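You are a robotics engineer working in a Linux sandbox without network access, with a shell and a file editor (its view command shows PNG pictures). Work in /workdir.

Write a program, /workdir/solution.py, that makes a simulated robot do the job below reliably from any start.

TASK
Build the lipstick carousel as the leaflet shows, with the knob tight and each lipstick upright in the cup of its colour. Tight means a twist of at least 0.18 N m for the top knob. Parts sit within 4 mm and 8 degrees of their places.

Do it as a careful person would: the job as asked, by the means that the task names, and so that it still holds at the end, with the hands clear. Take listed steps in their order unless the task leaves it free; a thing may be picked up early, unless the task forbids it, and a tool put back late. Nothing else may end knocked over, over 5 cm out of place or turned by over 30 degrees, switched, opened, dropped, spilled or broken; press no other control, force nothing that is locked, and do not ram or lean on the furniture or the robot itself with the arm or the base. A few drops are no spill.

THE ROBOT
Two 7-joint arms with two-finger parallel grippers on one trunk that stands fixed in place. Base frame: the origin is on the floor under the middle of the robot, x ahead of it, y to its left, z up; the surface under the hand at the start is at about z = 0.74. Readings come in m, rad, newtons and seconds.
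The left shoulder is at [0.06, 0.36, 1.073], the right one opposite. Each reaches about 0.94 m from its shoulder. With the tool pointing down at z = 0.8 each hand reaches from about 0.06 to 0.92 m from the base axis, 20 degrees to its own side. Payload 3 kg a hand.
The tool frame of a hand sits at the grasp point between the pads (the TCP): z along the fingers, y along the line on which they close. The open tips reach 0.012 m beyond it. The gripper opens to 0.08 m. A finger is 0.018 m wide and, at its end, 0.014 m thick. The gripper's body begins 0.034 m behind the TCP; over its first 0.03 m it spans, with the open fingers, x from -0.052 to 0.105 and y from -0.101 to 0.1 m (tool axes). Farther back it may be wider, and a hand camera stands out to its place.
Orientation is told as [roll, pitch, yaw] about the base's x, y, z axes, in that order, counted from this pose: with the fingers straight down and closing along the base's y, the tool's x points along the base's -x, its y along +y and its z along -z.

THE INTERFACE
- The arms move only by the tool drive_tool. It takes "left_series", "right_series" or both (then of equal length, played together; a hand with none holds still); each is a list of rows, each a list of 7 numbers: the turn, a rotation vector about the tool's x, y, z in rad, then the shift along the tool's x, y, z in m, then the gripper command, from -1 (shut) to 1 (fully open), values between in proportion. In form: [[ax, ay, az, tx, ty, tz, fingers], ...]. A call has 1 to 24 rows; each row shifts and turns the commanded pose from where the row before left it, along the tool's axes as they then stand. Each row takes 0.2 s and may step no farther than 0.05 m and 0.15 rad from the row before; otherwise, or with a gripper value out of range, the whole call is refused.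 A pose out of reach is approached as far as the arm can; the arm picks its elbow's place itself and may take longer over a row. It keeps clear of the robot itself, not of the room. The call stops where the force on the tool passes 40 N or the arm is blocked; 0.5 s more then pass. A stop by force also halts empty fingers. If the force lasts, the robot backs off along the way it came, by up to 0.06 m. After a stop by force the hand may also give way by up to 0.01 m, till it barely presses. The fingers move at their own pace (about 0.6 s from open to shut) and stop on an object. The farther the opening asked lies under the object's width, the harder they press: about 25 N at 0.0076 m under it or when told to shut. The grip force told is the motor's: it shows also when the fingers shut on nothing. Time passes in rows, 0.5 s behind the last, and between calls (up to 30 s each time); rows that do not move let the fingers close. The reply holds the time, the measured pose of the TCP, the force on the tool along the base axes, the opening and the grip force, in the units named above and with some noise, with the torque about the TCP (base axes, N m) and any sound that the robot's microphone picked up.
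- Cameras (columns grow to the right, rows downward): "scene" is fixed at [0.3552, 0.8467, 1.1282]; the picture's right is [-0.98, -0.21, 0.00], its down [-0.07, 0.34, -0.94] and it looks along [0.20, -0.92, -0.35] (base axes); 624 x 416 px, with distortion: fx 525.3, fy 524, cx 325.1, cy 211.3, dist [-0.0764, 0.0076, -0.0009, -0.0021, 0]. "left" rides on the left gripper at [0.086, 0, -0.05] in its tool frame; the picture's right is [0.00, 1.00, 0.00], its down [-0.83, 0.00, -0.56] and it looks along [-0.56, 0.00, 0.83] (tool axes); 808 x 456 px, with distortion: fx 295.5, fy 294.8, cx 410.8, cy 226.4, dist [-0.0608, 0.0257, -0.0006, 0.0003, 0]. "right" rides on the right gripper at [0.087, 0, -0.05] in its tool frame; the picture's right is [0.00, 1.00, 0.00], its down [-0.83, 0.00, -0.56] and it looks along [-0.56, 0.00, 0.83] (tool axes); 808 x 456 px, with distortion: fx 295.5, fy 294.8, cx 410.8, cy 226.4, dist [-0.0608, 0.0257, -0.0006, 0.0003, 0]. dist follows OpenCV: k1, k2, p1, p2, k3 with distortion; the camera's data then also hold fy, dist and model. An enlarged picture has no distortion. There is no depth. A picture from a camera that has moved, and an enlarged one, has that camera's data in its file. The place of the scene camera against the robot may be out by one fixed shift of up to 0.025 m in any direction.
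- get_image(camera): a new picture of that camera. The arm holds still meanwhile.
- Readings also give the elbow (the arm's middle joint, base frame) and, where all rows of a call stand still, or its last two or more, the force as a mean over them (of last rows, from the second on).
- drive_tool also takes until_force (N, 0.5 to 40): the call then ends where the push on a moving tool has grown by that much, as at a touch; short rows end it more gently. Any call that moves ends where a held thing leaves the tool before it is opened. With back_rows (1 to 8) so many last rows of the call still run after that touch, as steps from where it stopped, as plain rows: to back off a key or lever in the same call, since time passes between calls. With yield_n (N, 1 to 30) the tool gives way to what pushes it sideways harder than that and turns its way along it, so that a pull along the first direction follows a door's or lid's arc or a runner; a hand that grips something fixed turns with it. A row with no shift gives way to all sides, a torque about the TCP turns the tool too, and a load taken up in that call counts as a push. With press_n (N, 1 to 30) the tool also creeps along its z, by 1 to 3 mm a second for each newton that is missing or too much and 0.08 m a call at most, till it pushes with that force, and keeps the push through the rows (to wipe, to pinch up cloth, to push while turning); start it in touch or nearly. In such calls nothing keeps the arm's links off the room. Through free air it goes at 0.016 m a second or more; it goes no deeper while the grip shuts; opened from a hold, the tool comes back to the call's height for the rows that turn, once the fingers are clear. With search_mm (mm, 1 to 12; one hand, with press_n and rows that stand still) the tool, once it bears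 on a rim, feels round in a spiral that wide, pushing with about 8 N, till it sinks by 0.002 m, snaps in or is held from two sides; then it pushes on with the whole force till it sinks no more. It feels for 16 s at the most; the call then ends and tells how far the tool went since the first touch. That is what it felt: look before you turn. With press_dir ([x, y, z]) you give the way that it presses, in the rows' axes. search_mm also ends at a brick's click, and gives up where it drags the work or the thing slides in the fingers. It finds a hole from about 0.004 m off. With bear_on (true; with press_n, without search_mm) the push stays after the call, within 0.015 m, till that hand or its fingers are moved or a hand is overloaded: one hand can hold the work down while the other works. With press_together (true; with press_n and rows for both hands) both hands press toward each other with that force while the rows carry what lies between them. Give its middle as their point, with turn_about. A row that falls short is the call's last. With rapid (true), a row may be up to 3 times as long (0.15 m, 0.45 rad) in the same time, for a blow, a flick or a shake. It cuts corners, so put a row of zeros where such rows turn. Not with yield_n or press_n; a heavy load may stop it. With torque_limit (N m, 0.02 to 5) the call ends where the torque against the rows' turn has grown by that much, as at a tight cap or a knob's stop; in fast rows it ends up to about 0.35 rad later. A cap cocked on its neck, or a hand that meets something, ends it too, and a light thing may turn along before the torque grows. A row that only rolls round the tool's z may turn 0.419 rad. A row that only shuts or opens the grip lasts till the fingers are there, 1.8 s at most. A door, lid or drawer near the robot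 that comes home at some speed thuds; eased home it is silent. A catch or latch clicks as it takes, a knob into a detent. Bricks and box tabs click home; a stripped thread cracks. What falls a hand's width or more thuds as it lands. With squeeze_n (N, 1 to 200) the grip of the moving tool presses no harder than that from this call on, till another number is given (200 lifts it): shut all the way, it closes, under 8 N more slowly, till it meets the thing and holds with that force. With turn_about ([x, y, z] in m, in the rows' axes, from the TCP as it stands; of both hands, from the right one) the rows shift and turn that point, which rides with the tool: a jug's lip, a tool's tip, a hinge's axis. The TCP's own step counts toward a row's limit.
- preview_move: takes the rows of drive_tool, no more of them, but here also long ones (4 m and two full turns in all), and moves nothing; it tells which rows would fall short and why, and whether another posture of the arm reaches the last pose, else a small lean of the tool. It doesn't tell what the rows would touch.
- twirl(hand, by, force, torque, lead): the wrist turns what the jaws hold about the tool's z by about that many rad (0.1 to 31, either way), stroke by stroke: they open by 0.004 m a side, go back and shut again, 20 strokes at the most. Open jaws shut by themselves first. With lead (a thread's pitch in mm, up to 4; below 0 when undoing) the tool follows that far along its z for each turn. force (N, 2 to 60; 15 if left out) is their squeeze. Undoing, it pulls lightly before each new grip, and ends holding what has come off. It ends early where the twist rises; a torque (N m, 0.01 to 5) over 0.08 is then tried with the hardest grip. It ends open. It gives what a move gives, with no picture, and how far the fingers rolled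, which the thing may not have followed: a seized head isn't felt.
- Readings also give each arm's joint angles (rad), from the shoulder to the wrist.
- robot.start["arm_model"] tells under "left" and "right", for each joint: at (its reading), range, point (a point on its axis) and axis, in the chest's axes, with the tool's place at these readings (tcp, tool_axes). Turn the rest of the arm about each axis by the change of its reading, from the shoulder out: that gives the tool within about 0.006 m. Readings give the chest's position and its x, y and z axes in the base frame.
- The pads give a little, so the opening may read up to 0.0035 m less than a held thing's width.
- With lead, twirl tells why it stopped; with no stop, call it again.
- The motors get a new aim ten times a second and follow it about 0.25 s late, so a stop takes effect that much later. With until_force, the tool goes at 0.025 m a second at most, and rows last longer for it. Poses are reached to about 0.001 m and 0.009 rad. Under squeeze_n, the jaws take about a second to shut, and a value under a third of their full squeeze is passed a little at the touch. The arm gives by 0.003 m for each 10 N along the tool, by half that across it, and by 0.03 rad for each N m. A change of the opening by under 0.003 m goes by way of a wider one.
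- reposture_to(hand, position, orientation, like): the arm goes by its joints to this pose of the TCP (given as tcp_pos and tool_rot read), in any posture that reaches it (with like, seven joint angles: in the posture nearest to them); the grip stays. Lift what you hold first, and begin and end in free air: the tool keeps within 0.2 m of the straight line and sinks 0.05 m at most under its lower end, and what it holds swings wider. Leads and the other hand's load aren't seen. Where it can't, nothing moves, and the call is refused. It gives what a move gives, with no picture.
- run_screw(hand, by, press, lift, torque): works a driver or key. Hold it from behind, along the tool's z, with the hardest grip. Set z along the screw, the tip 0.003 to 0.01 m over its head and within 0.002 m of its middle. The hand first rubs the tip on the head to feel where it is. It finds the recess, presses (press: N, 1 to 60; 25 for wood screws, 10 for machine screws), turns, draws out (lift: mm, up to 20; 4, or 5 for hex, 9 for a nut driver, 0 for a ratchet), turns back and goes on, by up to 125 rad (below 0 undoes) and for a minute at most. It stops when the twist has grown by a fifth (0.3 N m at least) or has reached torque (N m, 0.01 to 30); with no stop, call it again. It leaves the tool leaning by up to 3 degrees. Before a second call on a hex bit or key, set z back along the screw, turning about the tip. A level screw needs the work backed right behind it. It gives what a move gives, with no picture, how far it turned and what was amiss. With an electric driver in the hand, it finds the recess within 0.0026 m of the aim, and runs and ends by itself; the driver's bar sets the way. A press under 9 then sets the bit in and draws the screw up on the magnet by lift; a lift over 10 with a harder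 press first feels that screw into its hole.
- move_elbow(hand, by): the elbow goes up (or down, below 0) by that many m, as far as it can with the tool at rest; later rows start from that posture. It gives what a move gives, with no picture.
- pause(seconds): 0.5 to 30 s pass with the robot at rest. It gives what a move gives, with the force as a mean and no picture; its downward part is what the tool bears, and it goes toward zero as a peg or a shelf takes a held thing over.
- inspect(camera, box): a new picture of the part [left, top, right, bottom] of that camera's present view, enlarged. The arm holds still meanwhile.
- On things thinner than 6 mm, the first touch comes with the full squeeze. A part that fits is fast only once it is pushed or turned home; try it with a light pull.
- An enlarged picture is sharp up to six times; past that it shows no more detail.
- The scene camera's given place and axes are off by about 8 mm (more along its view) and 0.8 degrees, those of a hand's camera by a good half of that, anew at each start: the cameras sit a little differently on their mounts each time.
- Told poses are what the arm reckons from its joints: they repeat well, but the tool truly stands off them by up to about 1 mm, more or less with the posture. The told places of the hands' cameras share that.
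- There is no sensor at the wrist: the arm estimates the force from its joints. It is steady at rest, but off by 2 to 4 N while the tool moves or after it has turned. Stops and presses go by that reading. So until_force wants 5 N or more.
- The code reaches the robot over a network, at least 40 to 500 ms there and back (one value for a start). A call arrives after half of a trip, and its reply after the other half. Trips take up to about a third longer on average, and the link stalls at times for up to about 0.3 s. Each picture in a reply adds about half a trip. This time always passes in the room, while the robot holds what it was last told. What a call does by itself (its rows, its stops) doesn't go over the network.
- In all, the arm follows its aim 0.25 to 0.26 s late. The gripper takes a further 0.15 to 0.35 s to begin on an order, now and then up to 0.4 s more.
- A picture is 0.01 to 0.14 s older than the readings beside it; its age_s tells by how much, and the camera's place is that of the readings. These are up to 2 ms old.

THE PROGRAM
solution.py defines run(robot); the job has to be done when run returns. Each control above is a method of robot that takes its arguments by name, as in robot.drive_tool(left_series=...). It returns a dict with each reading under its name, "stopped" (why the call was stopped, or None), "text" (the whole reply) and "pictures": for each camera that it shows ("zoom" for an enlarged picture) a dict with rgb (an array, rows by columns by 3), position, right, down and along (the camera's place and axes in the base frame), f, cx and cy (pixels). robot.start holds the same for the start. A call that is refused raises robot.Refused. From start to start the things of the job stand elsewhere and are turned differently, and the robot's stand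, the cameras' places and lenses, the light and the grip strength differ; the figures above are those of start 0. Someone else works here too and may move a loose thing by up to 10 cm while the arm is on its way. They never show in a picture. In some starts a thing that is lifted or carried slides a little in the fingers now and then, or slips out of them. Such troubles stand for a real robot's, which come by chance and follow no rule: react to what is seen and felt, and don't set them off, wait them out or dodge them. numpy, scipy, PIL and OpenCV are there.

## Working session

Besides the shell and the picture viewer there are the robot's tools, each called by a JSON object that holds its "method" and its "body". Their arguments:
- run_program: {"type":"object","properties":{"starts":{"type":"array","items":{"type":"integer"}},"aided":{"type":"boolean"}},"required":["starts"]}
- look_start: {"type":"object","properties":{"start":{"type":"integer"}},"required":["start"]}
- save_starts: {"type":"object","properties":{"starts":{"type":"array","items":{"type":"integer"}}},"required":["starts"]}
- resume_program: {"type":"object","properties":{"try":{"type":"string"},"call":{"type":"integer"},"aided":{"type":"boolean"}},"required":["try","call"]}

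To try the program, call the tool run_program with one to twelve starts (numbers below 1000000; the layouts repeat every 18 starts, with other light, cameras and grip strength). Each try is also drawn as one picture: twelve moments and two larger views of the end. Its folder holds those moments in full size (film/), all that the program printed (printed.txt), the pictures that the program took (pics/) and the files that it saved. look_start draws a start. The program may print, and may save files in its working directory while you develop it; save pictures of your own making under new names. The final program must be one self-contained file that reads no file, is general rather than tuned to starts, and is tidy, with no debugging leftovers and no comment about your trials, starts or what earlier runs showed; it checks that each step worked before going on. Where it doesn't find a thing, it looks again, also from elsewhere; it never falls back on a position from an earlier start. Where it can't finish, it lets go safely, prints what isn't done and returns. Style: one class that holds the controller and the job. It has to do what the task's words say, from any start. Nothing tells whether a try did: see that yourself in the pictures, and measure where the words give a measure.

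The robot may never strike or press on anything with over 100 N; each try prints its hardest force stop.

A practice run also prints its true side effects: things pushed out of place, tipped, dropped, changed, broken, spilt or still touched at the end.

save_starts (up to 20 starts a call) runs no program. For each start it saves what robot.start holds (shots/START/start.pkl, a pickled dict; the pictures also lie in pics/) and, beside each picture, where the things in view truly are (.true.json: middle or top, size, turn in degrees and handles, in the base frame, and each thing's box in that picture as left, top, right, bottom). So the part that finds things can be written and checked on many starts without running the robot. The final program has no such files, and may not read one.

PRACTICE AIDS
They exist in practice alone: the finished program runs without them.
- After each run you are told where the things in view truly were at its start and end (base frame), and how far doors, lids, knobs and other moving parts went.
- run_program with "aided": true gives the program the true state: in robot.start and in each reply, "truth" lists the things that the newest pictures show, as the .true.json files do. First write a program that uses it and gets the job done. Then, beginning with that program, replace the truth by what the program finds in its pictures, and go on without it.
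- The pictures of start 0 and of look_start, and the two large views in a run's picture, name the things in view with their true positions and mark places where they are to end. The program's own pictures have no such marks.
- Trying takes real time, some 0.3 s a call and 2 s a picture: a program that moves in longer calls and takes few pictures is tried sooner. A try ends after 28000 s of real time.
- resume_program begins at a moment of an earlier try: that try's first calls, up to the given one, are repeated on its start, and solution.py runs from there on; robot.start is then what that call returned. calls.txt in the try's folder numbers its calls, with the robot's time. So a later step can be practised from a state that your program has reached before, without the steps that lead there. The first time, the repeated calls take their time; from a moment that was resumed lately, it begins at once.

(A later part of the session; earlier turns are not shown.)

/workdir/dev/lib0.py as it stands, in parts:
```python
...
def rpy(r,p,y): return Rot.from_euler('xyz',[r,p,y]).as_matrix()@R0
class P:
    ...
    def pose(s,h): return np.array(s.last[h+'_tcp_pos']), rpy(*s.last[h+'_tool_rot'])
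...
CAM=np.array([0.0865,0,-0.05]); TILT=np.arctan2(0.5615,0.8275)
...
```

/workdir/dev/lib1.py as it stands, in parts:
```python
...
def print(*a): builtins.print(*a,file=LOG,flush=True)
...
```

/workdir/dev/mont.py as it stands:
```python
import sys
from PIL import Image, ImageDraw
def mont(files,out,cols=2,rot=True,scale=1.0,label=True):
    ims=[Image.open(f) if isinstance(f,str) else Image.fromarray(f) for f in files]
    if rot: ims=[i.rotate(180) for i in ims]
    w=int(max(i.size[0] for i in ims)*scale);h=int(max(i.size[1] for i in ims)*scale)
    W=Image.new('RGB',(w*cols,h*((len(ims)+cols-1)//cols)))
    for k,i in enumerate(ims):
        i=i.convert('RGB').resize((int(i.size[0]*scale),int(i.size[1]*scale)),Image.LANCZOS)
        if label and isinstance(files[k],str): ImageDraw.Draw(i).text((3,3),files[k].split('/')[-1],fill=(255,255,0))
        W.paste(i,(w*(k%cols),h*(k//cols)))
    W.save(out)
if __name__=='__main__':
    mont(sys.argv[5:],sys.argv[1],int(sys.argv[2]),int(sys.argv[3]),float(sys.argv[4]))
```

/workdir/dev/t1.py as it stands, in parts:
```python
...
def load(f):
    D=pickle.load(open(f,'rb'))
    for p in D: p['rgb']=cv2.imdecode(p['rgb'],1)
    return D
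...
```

{"method": "run_program", "body": {"starts": [114,119,120,121,124,125], "aided": true}}

```text
start 114: the program ran to its end; ended at 34 s after 25 calls; force stops 0; side effects: none; picture: runs/012_start114/film.png
truly, at the start (base frame, m): carousel base middle [0.602, -0.045, 0.822], turned -13.0 degrees; divider middle [0.435, -0.473, 0.766], turned -84.0 degrees; divider middle [0.473, -0.469, 0.766], turned -84.0 degrees; divider middle [0.511, -0.465, 0.766], turned -84.0 degrees; divider middle [0.548, -0.461, 0.766], turned -84.0 degrees; new red lipstick middle [0.557, -0.312, 0.781], turned 180.0 degrees; new orange lipstick middle [0.546, -0.192, 0.776], turned 78.0 degrees; new beige lipstick middle [0.728, -0.41, 0.776], turned 28.0 degrees; new pink lipstick middle [0.579, -0.15, 0.776], turned -140.0 degrees; new purple lipstick middle [0.75, -0.362, 0.776], turned 112.0 degrees; new brown lipstick middle [0.68, -0.184, 0.776], turned -43.0 degrees; thrust bearing middle [0.366, 0.118, 0.744], turned -36.0 degrees; large pink turntable middle [0.505, 0.23, 0.768], turned -90.0 degrees; spacer sleeve middle [0.39, 0.036, 0.751], turned 133.0 degrees; thrust bearing middle [0.45, -0.118, 0.744], turned -123.0 degrees; small cream turntable middle [0.462, -0.347, 0.766], turned -64.0 degrees
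truly, at the end (base frame, m): carousel base middle [0.602, -0.045, 0.822], turned -13.0 degrees; divider middle [0.435, -0.473, 0.766], turned -84.0 degrees; divider middle [0.473, -0.469, 0.766], turned -84.0 degrees; divider middle [0.511, -0.465, 0.766], turned -84.0 degrees; divider middle [0.548, -0.461, 0.766], turned -84.0 degrees; new red lipstick middle [0.557, -0.312, 0.781], turned 180.0 degrees; new orange lipstick middle [0.546, -0.192, 0.776], turned 78.0 degrees; new beige lipstick middle [0.728, -0.41, 0.776], turned 28.0 degrees; new pink lipstick middle [0.579, -0.15, 0.776], turned -140.0 degrees; new purple lipstick middle [0.75, -0.362, 0.776], turned 112.0 degrees; new brown lipstick middle [0.68, -0.184, 0.776], turned -43.0 degrees; thrust bearing middle [0.366, 0.118, 0.744], turned -36.0 degrees; large pink turntable middle [0.505, 0.23, 0.768], turned -90.0 degrees; spacer sleeve middle [0.39, 0.036, 0.751], turned 133.0 degrees; thrust bearing middle [0.45, -0.118, 0.744], turned -123.0 degrees; small cream turntable middle [0.462, -0.347, 0.766], turned -64.0 degrees

start 119: the program ran to its end; ended at 33 s after 25 calls; force stops 0; side effects: none; picture: runs/012_start119/film.png
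truly, at the start (base frame, m): carousel base middle [0.603, 0.084, 0.822], turned 80.0 degrees; divider middle [0.505, -0.275, 0.766], turned -89.0 degrees; divider middle [0.543, -0.274, 0.766], turned -89.0 degrees; divider middle [0.581, -0.273, 0.766], turned -89.0 degrees; divider middle [0.619, -0.273, 0.766], turned -89.0 degrees; new red lipstick middle [0.445, 0.024, 0.776], turned -114.0 degrees; new orange lipstick middle [0.485, 0.076, 0.776], turned -61.0 degrees; new beige lipstick middle [0.591, -0.363, 0.776], turned 82.0 degrees; new pink lipstick middle [0.543, -0.371, 0.776], turned -96.0 degrees; new purple lipstick middle [0.676, 0.197, 0.776], turned -80.0 degrees; new brown lipstick middle [0.698, -0.05, 0.776], turned 18.0 degrees; thrust bearing middle [0.758, 0.427, 0.744], turned 61.0 degrees; large pink turntable middle [0.502, 0.379, 0.768], turned -87.0 degrees; spacer sleeve middle [0.472, 0.147, 0.751], turned -95.0 degrees; thrust bearing middle [0.499, -0.032, 0.744], turned 36.0 degrees; small cream turntable middle [0.543, -0.152, 0.766], turned -69.0 degrees
truly, at the end (base frame, m): carousel base middle [0.603, 0.084, 0.822], turned 80.0 degrees; divider middle [0.505, -0.275, 0.766], turned -89.0 degrees; divider middle [0.543, -0.274, 0.766], turned -89.0 degrees; divider middle [0.581, -0.273, 0.766], turned -89.0 degrees; divider middle [0.619, -0.273, 0.766], turned -89.0 degrees; new red lipstick middle [0.445, 0.024, 0.776], turned -114.0 degrees; new orange lipstick middle [0.485, 0.076, 0.776], turned -61.0 degrees; new beige lipstick middle [0.591, -0.363, 0.776], turned 82.0 degrees; new pink lipstick middle [0.543, -0.371, 0.776], turned -96.0 degrees; new purple lipstick middle [0.676, 0.197, 0.776], turned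 -80.0 degrees; new brown lipstick middle [0.698, -0.05, 0.776], turned 18.0 degrees; thrust bearing middle [0.758, 0.427, 0.744], turned 61.0 degrees; large pink turntable middle [0.502, 0.379, 0.768], turned -87.0 degrees; spacer sleeve middle [0.472, 0.147, 0.751], turned -95.0 degrees; thrust bearing middle [0.499, -0.032, 0.744], turned 36.0 degrees; small cream turntable middle [0.543, -0.152, 0.766], turned -69.0 degrees

start 120: the program ran to its end; ended at 43 s after 25 calls; force stops 0; side effects: none; picture: runs/012_start120/film.png
truly, at the start (base frame, m): carousel base middle [0.577, 0.017, 0.822], turned -130.0 degrees; divider middle [0.493, -0.33, 0.766], turned -90.0 degrees; divider middle [0.531, -0.33, 0.766], turned -90.0 degrees; divider middle [0.569, -0.33, 0.766], turned -90.0 degrees; divider middle [0.607, -0.33, 0.766], turned -90.0 degrees; new red lipstick middle [0.638, -0.236, 0.781], turned -166.0 degrees; new orange lipstick middle [0.421, -0.201, 0.776], turned -48.0 degrees; new beige lipstick middle [0.48, -0.105, 0.776], turned 80.0 degrees; new pink lipstick middle [0.706, -0.062, 0.776], turned 39.0 degrees; new purple lipstick middle [0.445, 0.022, 0.776], turned -69.0 degrees; new brown lipstick middle [0.493, -0.412, 0.776], turned -28.0 degrees; thrust bearing middle [0.712, 0.084, 0.744], turned -119.0 degrees; large pink turntable middle [0.583, 0.335, 0.768], turned -90.0 degrees; spacer sleeve middle [0.603, 0.136, 0.751], turned -130.0 degrees; thrust bearing middle [0.425, 0.15, 0.744], turned -137.0 degrees; small cream turntable middle [0.533, -0.208, 0.766], turned -70.0 degrees
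truly, at the end (base frame, m): carousel base middle [0.577, 0.017, 0.822], turned -130.0 degrees; divider middle [0.493, -0.33, 0.766], turned -90.0 degrees; divider middle [0.531, -0.33, 0.766], turned -90.0 degrees; divider middle [0.569, -0.33, 0.766], turned -90.0 degrees; divider middle [0.607, -0.33, 0.766], turned -90.0 degrees; new red lipstick middle [0.638, -0.236, 0.781], turned -166.0 degrees; new orange lipstick middle [0.421, -0.201, 0.776], turned -48.0 degrees; new beige lipstick middle [0.48, -0.105, 0.776], turned 80.0 degrees; new pink lipstick middle [0.706, -0.062, 0.776], turned 39.0 degrees; new purple lipstick middle [0.445, 0.022, 0.776], turned -69.0 degrees; new brown lipstick middle [0.493, -0.412, 0.776], turned -28.0 degrees; thrust bearing middle [0.712, 0.084, 0.744], turned -119.0 degrees; large pink turntable middle [0.583, 0.335, 0.768], turned -90.0 degrees; spacer sleeve middle [0.603, 0.136, 0.751], turned -130.0 degrees; thrust bearing middle [0.425, 0.15, 0.744], turned -137.0 degrees; small cream turntable middle [0.533, -0.208, 0.766], turned -70.0 degrees

start 121: the program ran to its end; ended at 45 s after 25 calls; force stops 0; side effects: none; picture: runs/012_start121/film.png
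truly, at the start (base frame, m): carousel base middle [0.672, 0.044, 0.822], turned -83.0 degrees; divider middle [0.543, -0.28, 0.766], turned -90.0 degrees; divider middle [0.581, -0.28, 0.766], turned -90.0 degrees; divider middle [0.619, -0.28, 0.766], turned -90.0 degrees; divider middle [0.657, -0.28, 0.766], turned -90.0 degrees; new red lipstick middle [0.738, -0.405, 0.776], turned 117.0 degrees; new orange lipstick middle [0.513, 0.158, 0.776], turned 23.0 degrees; new beige lipstick middle [0.771, -0.055, 0.776], turned -136.0 degrees; new pink lipstick middle [0.66, -0.414, 0.776], turned -99.0 degrees; new purple lipstick middle [0.682, -0.168, 0.781], turned 45.0 degrees; new brown lipstick middle [0.542, -0.041, 0.776], turned -121.0 degrees; thrust bearing middle [0.802, 0.522, 0.744], turned -45.0 degrees; large pink turntable middle [0.615, 0.375, 0.768], turned -90.0 degrees; spacer sleeve middle [0.751, 0.205, 0.751], turned -110.0 degrees; thrust bearing middle [0.523, 0.077, 0.744], turned 35.0 degrees; small cream turntable middle [0.583, -0.158, 0.766], turned -70.0 degrees
truly, at the end (base frame, m): carousel base middle [0.672, 0.044, 0.822], turned -83.0 degrees; divider middle [0.543, -0.28, 0.766], turned -90.0 degrees; divider middle [0.581, -0.28, 0.766], turned -90.0 degrees; divider middle [0.619, -0.28, 0.766], turned -90.0 degrees; divider middle [0.657, -0.28, 0.766], turned -90.0 degrees; new red lipstick middle [0.738, -0.405, 0.776], turned 117.0 degrees; new orange lipstick middle [0.513, 0.158, 0.776], turned 23.0 degrees; new beige lipstick middle [0.771, -0.055, 0.776], turned -136.0 degrees; new pink lipstick middle [0.66, -0.414, 0.776], turned -99.0 degrees; new purple lipstick middle [0.682, -0.168, 0.781], turned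 45.0 degrees; new brown lipstick middle [0.542, -0.041, 0.776], turned -121.0 degrees; thrust bearing middle [0.802, 0.522, 0.744], turned -45.0 degrees; large pink turntable middle [0.615, 0.375, 0.768], turned -90.0 degrees; spacer sleeve middle [0.751, 0.205, 0.751], turned -110.0 degrees; thrust bearing middle [0.523, 0.077, 0.744], turned 35.0 degrees; small cream turntable middle [0.583, -0.158, 0.766], turned -70.0 degrees

start 124: the program ran to its end; ended at 36 s after 25 calls; force stops 0; side effects: none; picture: runs/012_start124/film.png
truly, at the start (base frame, m): carousel base middle [0.595, 0.022, 0.822], turned 36.0 degrees; divider middle [0.443, -0.33, 0.766], turned -90.0 degrees; divider middle [0.481, -0.33, 0.766], turned -90.0 degrees; divider middle [0.519, -0.33, 0.766], turned -90.0 degrees; divider middle [0.557, -0.33, 0.766], turned -90.0 degrees; new red lipstick middle [0.488, -0.188, 0.781], turned 145.0 degrees; new orange lipstick middle [0.491, -0.268, 0.781], turned 73.0 degrees; new beige lipstick middle [0.699, -0.445, 0.776], turned -6.0 degrees; new pink lipstick middle [0.374, -0.241, 0.776], turned -91.0 degrees; new purple lipstick middle [0.374, -0.332, 0.776], turned -89.0 degrees; new brown lipstick middle [0.586, -0.154, 0.781], turned -17.0 degrees; thrust bearing middle [0.44, 0.018, 0.744], turned -60.0 degrees; large pink turntable middle [0.505, 0.33, 0.768], turned -90.0 degrees; spacer sleeve middle [0.638, 0.272, 0.756], turned -120.0 degrees; thrust bearing middle [0.456, 0.149, 0.744], turned 35.0 degrees; small cream turntable middle [0.552, -0.477, 0.761], turned 170.0 degrees
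truly, at the end (base frame, m): carousel base middle [0.595, 0.022, 0.822], turned 36.0 degrees; divider middle [0.443, -0.33, 0.766], turned -90.0 degrees; divider middle [0.481, -0.33, 0.766], turned -90.0 degrees; divider middle [0.519, -0.33, 0.766], turned -90.0 degrees; divider middle [0.557, -0.33, 0.766], turned -90.0 degrees; new red lipstick middle [0.488, -0.188, 0.781], turned 145.0 degrees; new orange lipstick middle [0.491, -0.268, 0.781], turned 73.0 degrees; new beige lipstick middle [0.699, -0.445, 0.776], turned -6.0 degrees; new pink lipstick middle [0.374, -0.241, 0.776], turned -91.0 degrees; new purple lipstick middle [0.374, -0.332, 0.776], turned -89.0 degrees; new brown lipstick middle [0.586, -0.154, 0.781], turned -17.0 degrees; thrust bearing middle [0.44, 0.018, 0.744], turned -60.0 degrees; large pink turntable middle [0.505, 0.33, 0.768], turned -90.0 degrees; spacer sleeve middle [0.638, 0.272, 0.756], turned -120.0 degrees; thrust bearing middle [0.456, 0.149, 0.744], turned 35.0 degrees; small cream turntable middle [0.552, -0.477, 0.761], turned 170.0 degrees

start 125: the program ran to its end; ended at 34 s after 25 calls; force stops 0; side effects: none; picture: runs/012_start125/film.png
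truly, at the start (base frame, m): carousel base middle [0.664, 0.022, 0.822], turned 177.0 degrees; divider middle [0.489, -0.285, 0.766], turned -88.0 degrees; divider middle [0.527, -0.283, 0.766], turned -88.0 degrees; divider middle [0.565, -0.282, 0.766], turned -88.0 degrees; divider middle [0.603, -0.28, 0.766], turned -88.0 degrees; new red lipstick middle [0.56, 0.087, 0.776], turned -168.0 degrees; new orange lipstick middle [0.569, -0.426, 0.776], turned 144.0 degrees; new beige lipstick middle [0.754, -0.252, 0.776], turned -37.0 degrees; new pink lipstick middle [0.426, 0.062, 0.776], turned -16.0 degrees; new purple lipstick middle [0.541, 0.146, 0.776], turned -162.0 degrees; new brown lipstick middle [0.426, -0.194, 0.776], turned -17.0 degrees; thrust bearing middle [0.482, 0.071, 0.744], turned -32.0 degrees; large pink turntable middle [0.516, 0.425, 0.768], turned -89.0 degrees; spacer sleeve middle [0.501, 0.007, 0.751], turned 75.0 degrees; thrust bearing middle [0.698, 0.191, 0.744], turned -133.0 degrees; small cream turntable middle [0.582, -0.161, 0.766], turned -86.0 degrees
truly, at the end (base frame, m): carousel base middle [0.664, 0.022, 0.822], turned 177.0 degrees; divider middle [0.489, -0.285, 0.766], turned -88.0 degrees; divider middle [0.527, -0.283, 0.766], turned -88.0 degrees; divider middle [0.565, -0.282, 0.766], turned -88.0 degrees; divider middle [0.603, -0.28, 0.766], turned -88.0 degrees; new red lipstick middle [0.56, 0.087, 0.776], turned -168.0 degrees; new orange lipstick middle [0.569, -0.426, 0.776], turned 144.0 degrees; new beige lipstick middle [0.754, -0.252, 0.776], turned -37.0 degrees; new pink lipstick middle [0.426, 0.062, 0.776], turned -16.0 degrees; new purple lipstick middle [0.541, 0.146, 0.776], turned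 -162.0 degrees; new brown lipstick middle [0.426, -0.194, 0.776], turned -17.0 degrees; thrust bearing middle [0.482, 0.071, 0.744], turned -32.0 degrees; large pink turntable middle [0.516, 0.425, 0.768], turned -89.0 degrees; spacer sleeve middle [0.501, 0.007, 0.751], turned 75.0 degrees; thrust bearing middle [0.698, 0.191, 0.744], turned -133.0 degrees; small cream turntable middle [0.582, -0.161, 0.766], turned -86.0 degrees
```

```bash
cd /workdir
python3 -c "
import sys,glob; sys.path.insert(0,'dev')
from t1 import load
from mont import mont
F=sorted(glob.glob('runs/01[012]*/D.pkl'),key=lambda f:int(f.split('start')[1].split('/')[0])%18)
print(F)
mont([load(f)[2]['rgb'] for f in F],'my/a.png',3,1,0.7)
"
```

```text
['runs/011_start108/D.pkl', 'runs/011_start109/D.pkl', 'runs/010_start2/D.pkl', 'runs/011_start111/D.pkl', 'runs/010_start4/D.pkl', 'runs/011_start113/D.pkl', 'runs/012_start114/D.pkl', 'runs/010_start7/D.pkl', 'runs/011_start115/D.pkl', 'runs/011_start116/D.pkl', 'runs/011_start117/D.pkl', 'runs/011_start118/D.pkl', 'runs/012_start119/D.pkl', 'runs/012_start120/D.pkl', 'runs/012_start121/D.pkl', 'runs/010_start14/D.pkl', 'runs/010_start1005/D.pkl', 'runs/012_start124/D.pkl', 'runs/012_start125/D.pkl']
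```

View /workdir/my/a.png

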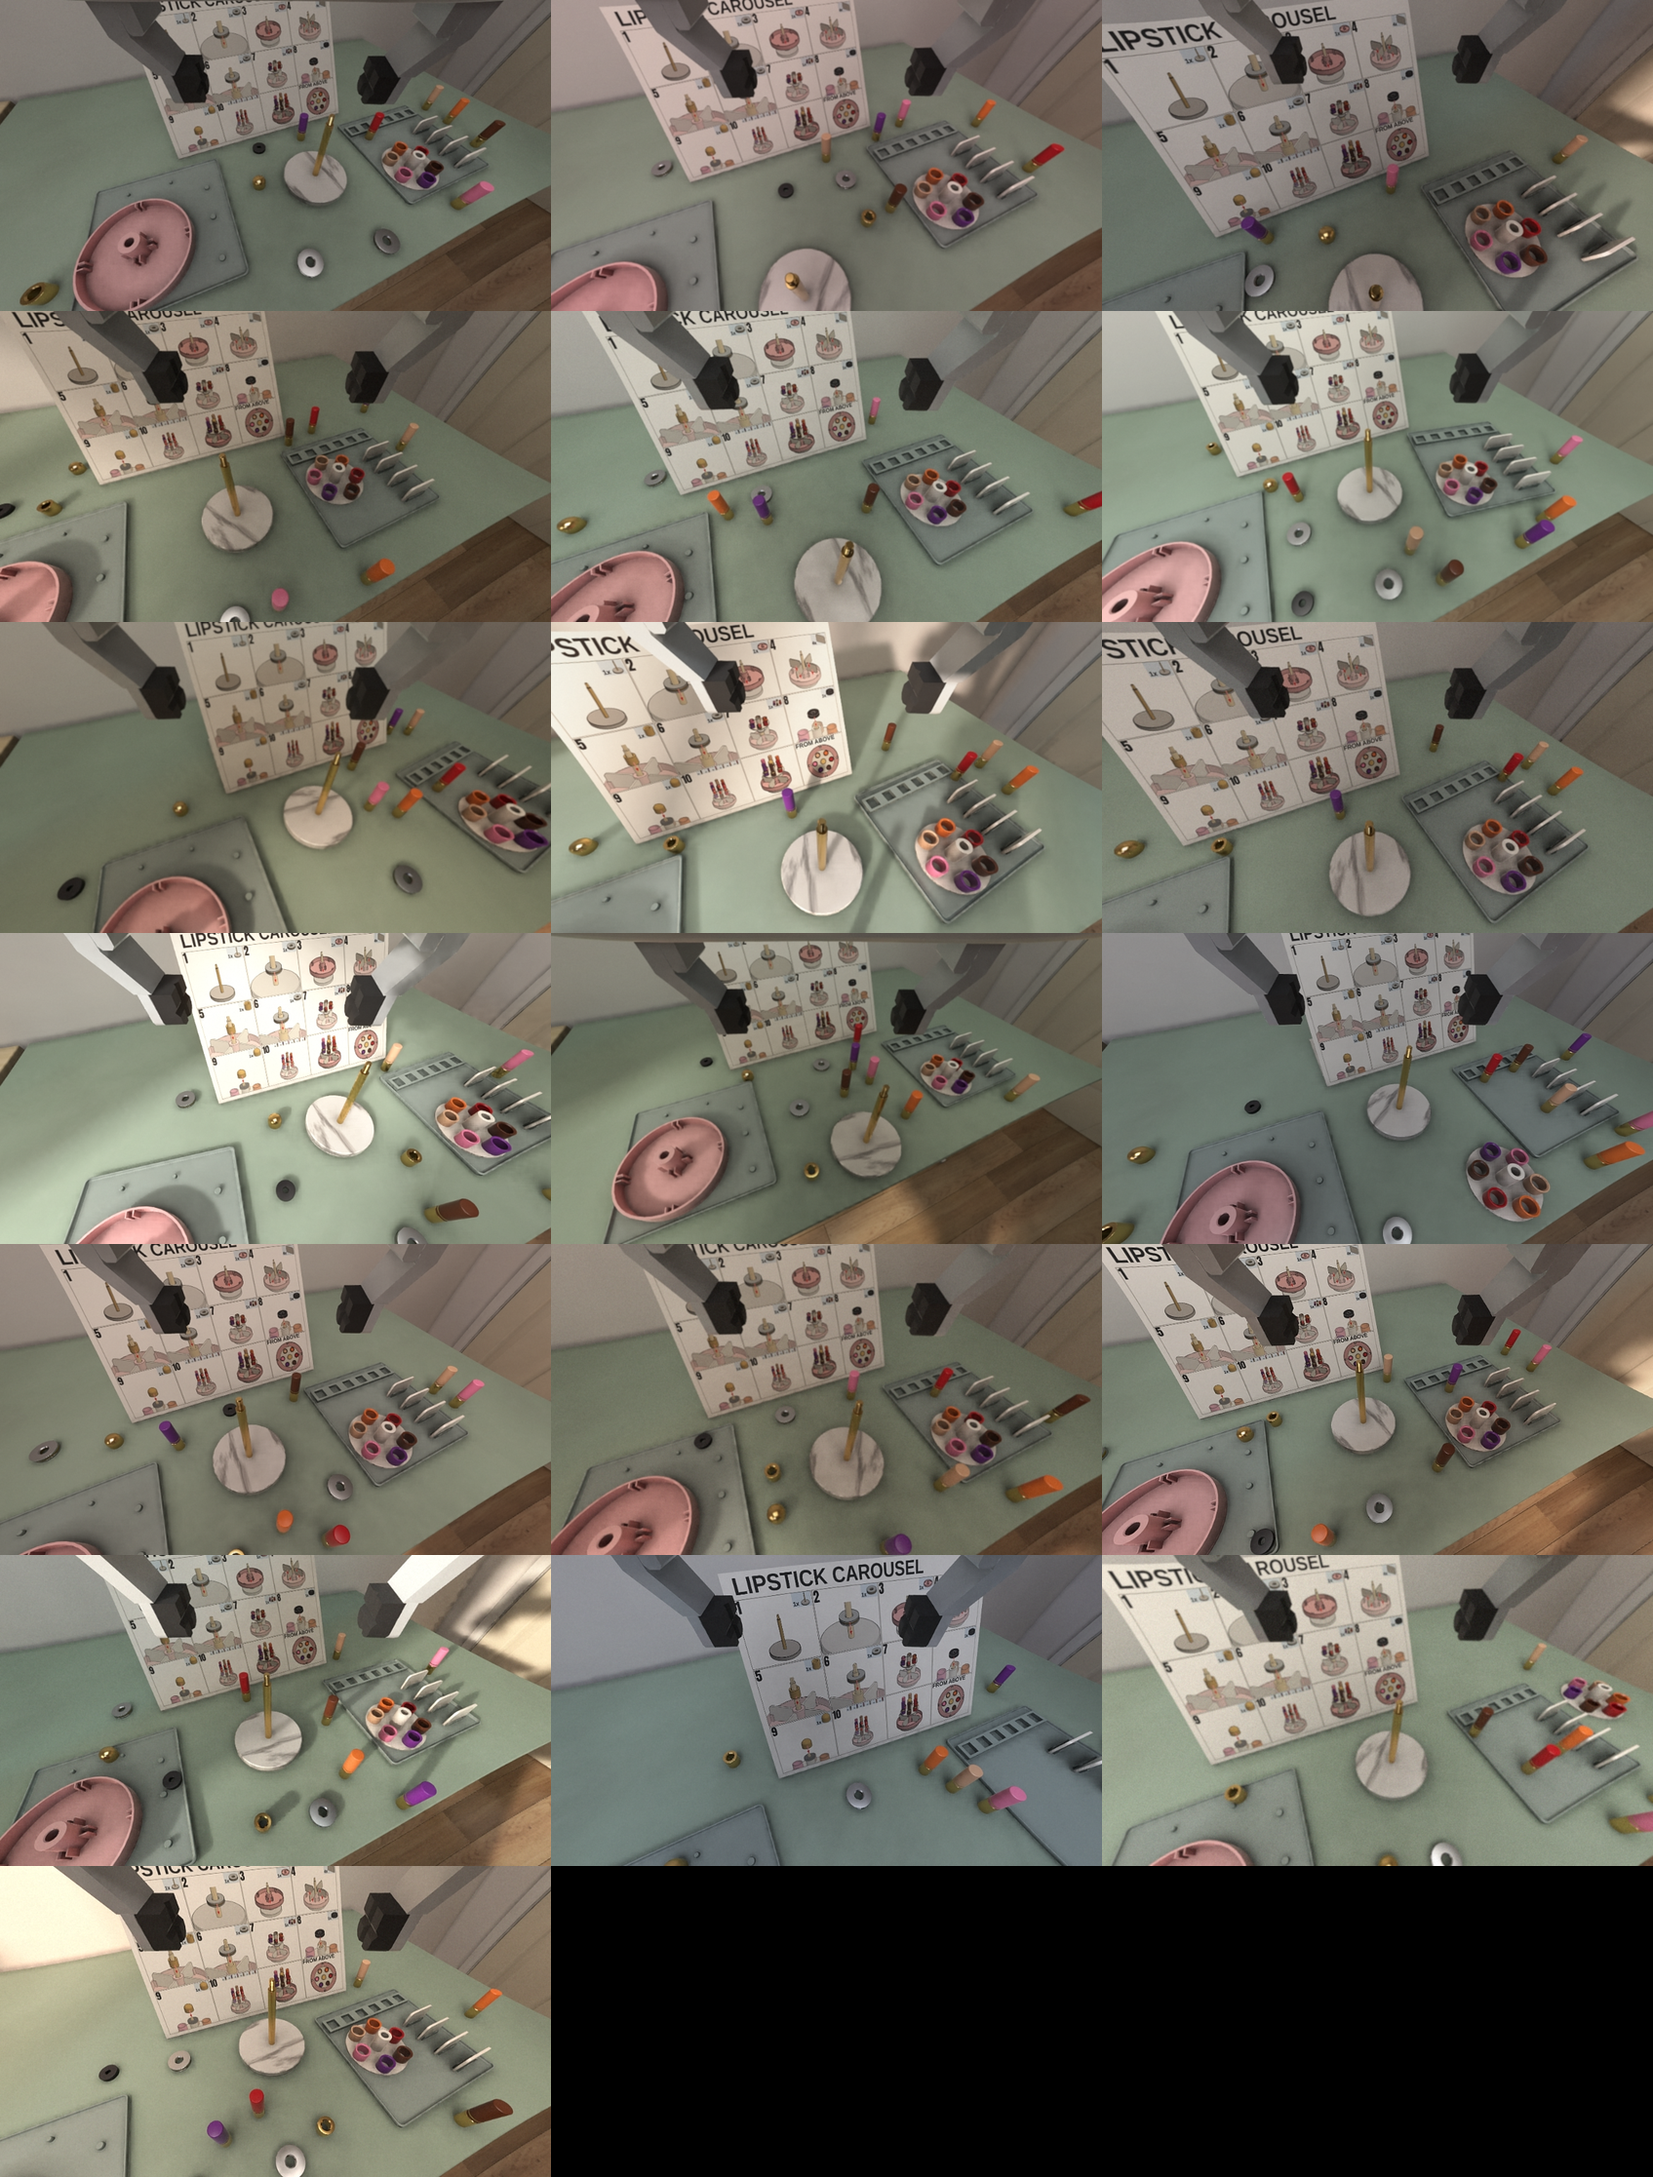

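```bash
cd /workdir && python3 -c "
import sys,glob,pickle; sys.path.insert(0,'dev')
from lib0 import *
np.set_printoptions(suppress=True,precision=4,linewidth=200)
F=sorted(glob.glob('runs/01[012]*/D.pkl'),key=lambda f:int(f.split('start')[1].split('/')[0])%18)
for f in F:
    D=pickle.load(open(f,'rb'))
    for h in ('left','right')[:1]:
        L=[]
        for p in D:
            if p['hand']!=h: continue
            t,R=p['tcp']; C=np.c_[p['right'],p['down'],p['along']]
            L.append([*(R.T@(p['position']-t)*1000),*(R.T@C)[:,2]*1000,(R.T@C)[0,0]*1000])
        L=np.array(L); print(f[9:18],L.mean(0).round(1),L.std(0).round(2),D[0]['f'],D[0]['fy'],D[0]['dist'],D[0]['model'])
print(D[0]['right'],D[0]['position'])
"; sed -n 1,60p dev/t2.py
```

```text
start108/ [  85.5   -1.4  -49.8 -562.2   -0.3  827.    -0.9] [1.31 0.94 0.27 0.69 0.82 0.42 1.56] 295.5 294.8 [-0.0608  0.0257 -0.0006  0.0003  0.    ] radial
start109/ [  87.7   -0.6  -49.5 -562.2   -0.8  827.    -1.3] [0.88 1.34 0.29 0.89 1.82 0.61 1.55] 295.5 294.8 [-0.0608  0.0257 -0.0006  0.0003  0.    ] radial
start2/D. [  87.4    0.1  -49.7 -563.    -0.2  826.5    1.2] [0.58 1.14 0.29 0.87 1.51 0.59 2.07] 295.5 294.8 [-0.0608  0.0257 -0.0006  0.0003  0.    ] radial
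start111/ [  86.6    1.   -49.8 -562.2    0.7  827.     1.3] [0.99 0.92 0.56 1.5  1.92 1.04 1.44] 295.5 294.8 [-0.0608  0.0257 -0.0006  0.0003  0.    ] radial
start4/D. [  85.3   -1.2  -49.8 -562.5   -0.   826.8    0.2] [0.92 0.67 0.22 1.03 1.   0.68 0.88] 295.5 294.8 [-0.0608  0.0257 -0.0006  0.0003  0.    ] radial
start113/ [  87.4    0.4  -49.5 -562.8    0.8  826.6    0.9] [0.76 1.05 0.29 0.64 1.49 0.41 1.36] 295.5 294.8 [-0.0608  0.0257 -0.0006  0.0003  0.    ] radial
start114/ [  86.2    1.7  -49.9 -561.6    0.3  827.4    0.6] [1.58 0.92 0.14 1.48 2.64 1.04 2.85] 295.5 294.8 [-0.0608  0.0257 -0.0006  0.0003  0.    ] radial
start7/D. [  87.8    0.6  -49.4 -562.4   -1.1  826.9   -1.2] [1.01 1.55 0.27 1.21 0.54 0.81 1.11] 295.5 294.8 [-0.0608  0.0257 -0.0006  0.0003  0.    ] radial
start115/ [  84.8    0.1  -50.  -562.1    2.6  827.1    2.5] [1.01 1.2  0.31 1.17 1.16 0.82 0.91] 295.5 294.8 [-0.0608  0.0257 -0.0006  0.0003  0.    ] radial
start116/ [  84.9   -1.2  -49.8 -562.1   -1.2  827.     0.2] [0.91 1.1  0.41 0.97 1.66 0.6  2.31] 295.5 294.8 [-0.0608  0.0257 -0.0006  0.0003  0.    ] radial
start117/ [  84.5    0.1  -49.9 -561.8   -2.5  827.3   -2.1] [0.91 1.25 0.36 1.7  1.98 1.16 1.55] 295.5 294.8 [-0.0608  0.0257 -0.0006  0.0003  0.    ] radial
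start118/ [  86.1    1.4  -50.1 -561.7    0.8  827.4    0.1] [1.15 0.65 0.2  0.43 0.66 0.28 1.06] 295.5 294.8 [-0.0608  0.0257 -0.0006  0.0003  0.    ] radial
start119/ [  87.3    1.3  -49.5 -561.3    0.5  827.6    0.3] [1.33 1.17 0.56 0.72 0.96 0.51 1.31] 295.5 294.8 [-0.0608  0.0257 -0.0006  0.0003  0.    ] radial
start120/ [  87.3   -0.6  -49.3 -561.8   -0.3  827.3   -0.8] [0.71 1.31 0.38 1.25 3.63 0.82 3.62] 295.5 294.8 [-0.0608  0.0257 -0.0006  0.0003  0.    ] radial
start121/ [  84.9    1.3  -49.8 -561.3    1.4  827.6   -0.2] [1.44 1.12 0.58 1.19 2.34 0.81 2.61] 295.5 294.8 [-0.0608  0.0257 -0.0006  0.0003  0.    ] radial
start14/D [  85.8    1.5  -50.1 -563.2   -0.9  826.3   -1.4] [1.25 0.93 0.27 0.93 1.58 0.64 1.73] 295.5 294.8 [-0.0608  0.0257 -0.0006  0.0003  0.    ] radial
start1005 [  86.9   -1.7  -49.5 -562.6   -1.3  826.7   -2. ] [1.4  1.16 0.27 1.17 2.99 0.78 2.97] 295.5 294.8 [-0.0608  0.0257 -0.0006  0.0003  0.    ] radial
start124/ [  85.9   -1.1  -49.9 -560.9    1.   827.9    0.4] [1.03 0.69 0.16 1.39 1.27 0.94 0.66] 295.5 294.8 [-0.0608  0.0257 -0.0006  0.0003  0.    ] radial
start125/ [  85.8    1.7  -49.7 -561.5   -0.7  827.5   -0.7] [1.47 1.   0.47 1.3  1.82 0.88 1.35] 295.5 294.8 [-0.0608  0.0257 -0.0006  0.0003  0.    ] radial
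[ 0.0037  1.     -0.0006] [0.5765 0.3618 1.0812]
import sys; sys.path.insert(0,'dev')
from t1 import *
from mont import mont
D=[p for p in load('runs/006_start18/D.pkl') if p['hand']=='left']
for p in D: p['im']=cv2.GaussianBlur(np.log(p['rgb'].astype(np.float32)+15),(0,0),1.0)
def cam(p,x):
    q=dict(p); R=np.c_[p['right'],p['down'],p['along']]; q['position']=p['position']+R@x[:3]; R=R@Rot.from_rotvec(x[3:6]).as_matrix()
    q['right'],q['down'],q['along']=R.T; return q
def circ(p,c,r,h,front):
    a0=np.arctan2(*(p['position'][:2]-c[:2])[::-1])
    a=a0+(np.linspace(-1.1,1.1,30) if front==1 else np.pi+np.linspace(-.9,.9,30) if front==2 else np.linspace(0,2*np.pi,80,endpoint=False))
    return np.c_[np.cos(a),np.sin(a),0*a],np.c_[-np.sin(a),np.cos(a),0*a]
def prof(p,X,T,W):
    u=proj(p,X); t=proj(p,X+1e-4*T)-u; t/=np.linalg.norm(t,axis=1,keepdims=True); n=np.c_[t[:,1],-t[:,0]]
    k=np.arange(-W-1,W+2); S=0
    for o in (-2,0,2):
        g=(u[:,None]+n[:,None]*k[None,:,None]+o*t[:,None]).astype(np.float32); S=S+cv2.remap(p['im'],g[...,0],g[...,1],1,borderMode=cv2.BORDER_REPLICATE)/3
    E=np.linalg.norm(S[:,2:]-S[:,:-2],axis=2)/2
    return u,n,E
parts={'pink':([0.621,0.268,0.745],[(0.0815,0.022,0),(0.079,0.022,0),(0.015,0.046,0)]),
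'sleeve':([0.614,0.397,0.74],[(0.0115,0.022,0),(0.0115,0,1)]),
'bearing':([0.505,0.031,0.74],[(0.0195,0.009,0),(0.008,0.009,0)]),
'washer':([0.759,0.019,0.74],[(0.015,0.008,2),(0.015,0,1)]),
'base':([0.641,-0.056,0.74],[(0.06,0.016,0),(0.06,0,1)]),
'lip':([0.754,-0.086,0.74],[(0.0095,0.072,0),(0.0095,0.026,1),(0.0095,0,1)]),
'cream':([0.583,-0.258,0.745],[(0.057,0.003,0),(0.0115,0.042,0)]),
'knob':([0.669,0.052,0.74],[(0.0128,0.0,1)]),
'post':([0.641,-0.056,0.74],[(0.003,0.164,0),(0.006,0.146,1)]),
}
def draw(x,tags):
    ims=[]
    for p in D:
        if p['tag'] not in tags: continue
        im=p['rgb'].copy(); c,cs=parts[p['tag']]; c=np.array(c); q=cam(p,x)
        for r,h,f in cs:
            U,T=circ(q,c,r,h,f)
            for u in proj(q,c+U*r+[0,0,h]): cv2.circle(im,(int(round(u[0])),int(round(u[1]))),1,(0,255,255),-1)
        ims.append(im[:,150:-150])
    mont(ims,'my/a.png',4,1,0.8)
if __name__=='__main__':
    x=calib(D)
    np.save('my/x18.npy',x)
    draw(x,['pink','base','lip','cream'])
```

```bash
cd /workdir && python3 -c "
import sys,glob,pickle; sys.path.insert(0,'dev')
from lib0 import *
np.set_printoptions(suppress=True,precision=4,linewidth=200)
for f in ['runs/011_start117/D.pkl','runs/012_start120/D.pkl']:
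    D=pickle.load(open(f,'rb')); print(f)
    for p in D:
        t,R=p['tcp']; C=np.c_[p['right'],p['down'],p['along']]
        M=np.c_[[0,1,0],[-np.cos(TILT),0,-np.sin(TILT)],[-np.sin(TILT),0,np.cos(TILT)]]
        print(p['hand'],t,((p['position']-t-R@CAM)*1000).round(1),(Rot.from_matrix(C@(R@M).T).as_rotvec()*1000).round(1))
for s in range(8):
    d=pickle.load(open(f'shots/{s}/start.pkl','rb'))
    for h in ('left','right'):
        p=d['pictures'][h]; t=np.array(d[h+'_tcp_pos']); R=rpy(*d[h+'_tool_rot']); C=np.c_[p['right'],p['down'],p['along']]
        print(s,h,t,((p['position']-t-R@CAM)*1000).round(1),(Rot.from_matrix(C@(R@M).T).as_rotvec()*1000).round(1))
"; cat runs/012_start120/log.txt | cut -c1-150 | head -3; cat runs/012_start120/calls.txt | cut -c1-200 | head -8
```

```text
runs/011_start117/D.pkl
left [0.6531 0.3597 1.0207] [ 2.3 -0.1 -0.9] [-2.3 -2.5 -1.1]
left [0.5893 0.4199 1.0373] [ 2.1 -0.7 -0.1] [-2.8  0.4 -1.7]
left [0.5433 0.0756 1.0356] [ 2.4 -0.4 -0.3] [-2.1 -0.4 -2.7]
left [0.4291 0.0319 1.0081] [ 2.3 -0.3 -0. ] [-5.1  0.7 -3.8]
left [0.5401 0.1179 1.0333] [ 2.4  0.1 -0.2] [-1.5  1.   0.3]
left [0.4223 0.3614 1.0113] [ 3.4  0.2 -0.9] [-1.8  2.8 -1.8]
right [ 0.6519 -0.3609  1.0211] [ 0.8 -0.2  0.8] [-1.7 -0.4 -1.6]
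right [ 0.5894 -0.4194  1.0372] [0.5 0.1 0.9] [-2.4 -0.4 -2.6]
right [ 0.543  -0.0757  1.0362] [ 0.7 -0.1  0.7] [-1.8 -1.1 -1.1]
right [ 0.4292 -0.0299  1.0076] [ 1.1 -0.8  1.5] [-2.1 -0.9 -1.6]
right [ 0.5401 -0.117   1.0328] [ 0.3 -0.4  0.6] [-4.2 -0.4 -0.1]
right [ 0.4219 -0.3601  1.01  ] [ 0.5 -0.2  0.6] [-3.1 -0.7 -2.6]
runs/012_start120/D.pkl
left [0.6527 0.3599 1.0208] [-1.5 -0.4 -1.1] [ 1.4 -1.5  0.1]
left [0.5899 0.4199 1.0371] [-2.1 -0.9 -0.3] [-0.1  0.9  3.1]
left [0.5431 0.0746 1.0356] [-1.   0.2 -0.9] [-3.7 -0.1 -6.1]
left [0.4294 0.0309 1.0081] [-1.4 -0.8  0.2] [-0.6  2.5 -0.7]
left [0.5403 0.1171 1.033 ] [-2.2 -0.3 -0.5] [ 2.1  0.  -5.2]
left [0.4214 0.3605 1.0111] [-0.9 -1.4 -0.5] [5.1 0.5 2.2]
right [ 0.6525 -0.3616  1.0211] [-0.2  0.3  0.5] [ 1.  -0.5  0.2]
right [ 0.5898 -0.4197  1.0366] [-0.8  0.5  1.1] [ 2.3  0.1 -1.6]
right [ 0.5432 -0.0745  1.0355] [-0.1  0.2  0.4] [3.3 0.3 5.1]
right [ 0.4294 -0.0297  1.0082] [ 0.5 -0.2  0.8] [1.7 2.5 2.3]
right [ 0.5405 -0.1161  1.0327] [-0.7 -1.2  0.9] [-1.   0.9 -0.4]
right [ 0.4219 -0.359   1.0106] [0.5 0.1 0.9] [-3.   1.5 -3.3]
0 left [0.55   0.1999 1.014 ] [-1.1 -1.8 -0.3] [ 1.2 -0.9  0.1]
0 right [ 0.4489 -0.3019  1.0003] [-1.1 -0.1  0.1] [ 1.2 -1.   0.5]
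1 left [0.5141 0.3251 1.0246] [-2.2 -0.1 -0.5] [-2.7 -2.7  0.2]
1 right [ 0.5847 -0.1724  1.023 ] [-0.3  0.5  0.9] [-2.4 -1.8  0.2]
2 left [0.5732 0.3471 1.0312] [-1.5  0.6 -0.2] [-1.2 -1.9  0.2]
2 right [ 0.5769 -0.1652  1.0108] [-0.4  0.2  0.9] [-1.2 -1.4  0.8]
3 left [0.535  0.4373 1.089 ] [ 2.6 -0.9 -1.1] [ 0.6 -1.2 -1.9]
3 right [ 0.6595 -0.1218  1.0861] [ 0.6 -0.6  0.9] [ 1.4 -1.3 -1.3]
4 left [0.5141 0.2598 0.9877] [ 1.  -1.7  0.1] [-1.5 -0.5 -0.5]
4 right [ 0.5668 -0.0935  0.9994] [ 0.2 -0.6  1. ] [-1.3 -1.1  0.7]
5 left [0.5608 0.1745 1.0671] [1.8 0.3 0. ] [-1.1 -0.8  0. ]
5 right [ 0.4885 -0.2486  1.0923] [ 0.8 -0.3  0.9] [-1.4 -0.4 -0.4]
6 left [0.6251 0.2963 1.058 ] [-2.1  0.3 -0.2] [-1.1 -0.9  0.9]
6 right [ 0.5976 -0.3229  1.0754] [-0.2  0.3  1.1] [-1.  -1.2  0.6]
7 left [0.4803 0.4956 1.0659] [-1.8  1.4 -0.3] [ 0.  -0.9 -1.7]
7 right [ 0.4085 -0.0401  1.0955] [0.2 0.7 1. ] [-0.4 -0.9 -1. ]
v t 3.9 [0.6527, 0.3599, 1.0208] [0.002, 0.148, -0.005] F [-0.2, -0.5, -0.6] T [0.21, -0.1, -0.21] w 0.08 0.0 
v t 7.8 [0.5899, 0.4199, 1.0371] [0.005, -0.002, -1.506] F [2.1, -3.7, -1.1] T [0.34, 0.21, -0.31] w 0.08 0.1 
v t 11.1 [0.5431, 0.0746, 1.0356] [0.004, -0.103, -0.394] F [0.9, 0.0, 1.6] T [0.13, 0.13, -0.02] w 0.08 0.0 
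1 2.4 s drive_tool
2 3.9 s drive_tool
3 4.3 s get_image
4 7.8 s drive_tool
5 8.2 s get_image
6 11.1 s drive_tool
7 11.5 s get_image
8 13.4 s drive_tool
```

```bash
cd /workdir
python3 -c "
import sys,glob,pickle; sys.path.insert(0,'dev')
from lib0 import *
np.set_printoptions(suppress=True,precision=4,linewidth=200)
M=np.c_[[0,1,0],[-np.cos(TILT),0,-np.sin(TILT)],[-np.sin(TILT),0,np.cos(TILT)]]
for h in ('left','right'):
  A=[];B=[];C2=[]
  for f in glob.glob('runs/01[012]*/D.pkl'):
    D=[p for p in pickle.load(open(f,'rb')) if p['hand']==h]
    R=np.array([p['tcp'][1] for p in D]); d=np.array([p['position']-p['tcp'][0] for p in D])
    r=np.array([Rot.from_matrix(np.c_[p['right'],p['down'],p['along']]@(p['tcp'][1]@M).T).as_rotvec() for p in D])
    A.append((R-0.9*R.mean(0)).reshape(-1,3)); B.append((d-0.9*d.mean(0)).ravel()); C2.append((r-0.9*r.mean(0)).ravel())
  print(h,np.linalg.lstsq(np.vstack(A),np.hstack(B),rcond=None)[0]*1000,np.linalg.lstsq(np.vstack(A),np.hstack(C2),rcond=None)[0]*1000,TILT)
"
python3 - <<'E'
import sys,glob,pickle; sys.path.insert(0,'/workdir/dev')
from mont import mont
from t1 import load
import os; os.chdir('/workdir')
print(sorted(os.listdir('runs/003_start0')))
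D=load('runs/006_start18/D.pkl')
ims=[p['rgb'][:,150:-150] for t in ('pink','sleeve','knob','washer','bearing','post','lip','cream') for p in [q for q in D if q['tag']==t][:2]]
mont(ims,'my/a.png',4,1,0.8)
E
```

```text
left [ 86.1631  -0.0043 -50.436 ] [ 0.4216 -0.9106 -2.5636] 0.596184365228802
right [ 86.0852  -0.0363 -50.6048] [-0.3271 -0.8365  2.3593] 0.596184365228802
['base0.pkl', 'bearing0.pkl', 'bearing1.pkl', 'calls.txt', 'cream0.pkl', 'cream1.pkl', 'cream2.pkl', 'div0.pkl', 'div0one.pkl', 'div1.pkl', 'div1one.pkl', 'div2.pkl', 'div2one.pkl', 'film', 'film.png', 'fingers.pkl', 'fingersz.pkl', 'knob0.pkl', 'knob1.pkl', 'leaf12.pkl', 'leaf4.pkl', 'pics', 'pink0.pkl', 'pink0hub.pkl', 'pink0rim.pkl', 'pink1.pkl', 'pink1hub.pkl', 'pink1rim.pkl', 'pink2.pkl', 'pink2hub.pkl', 'pink2rim.pkl', 'post0.pkl', 'post1.pkl', 'post2.pkl', 'printed.txt', 'sleeve0.pkl', 'sleeve1.pkl', 'sleeve2.pkl', 'solution.py', 'washer0.pkl']
```

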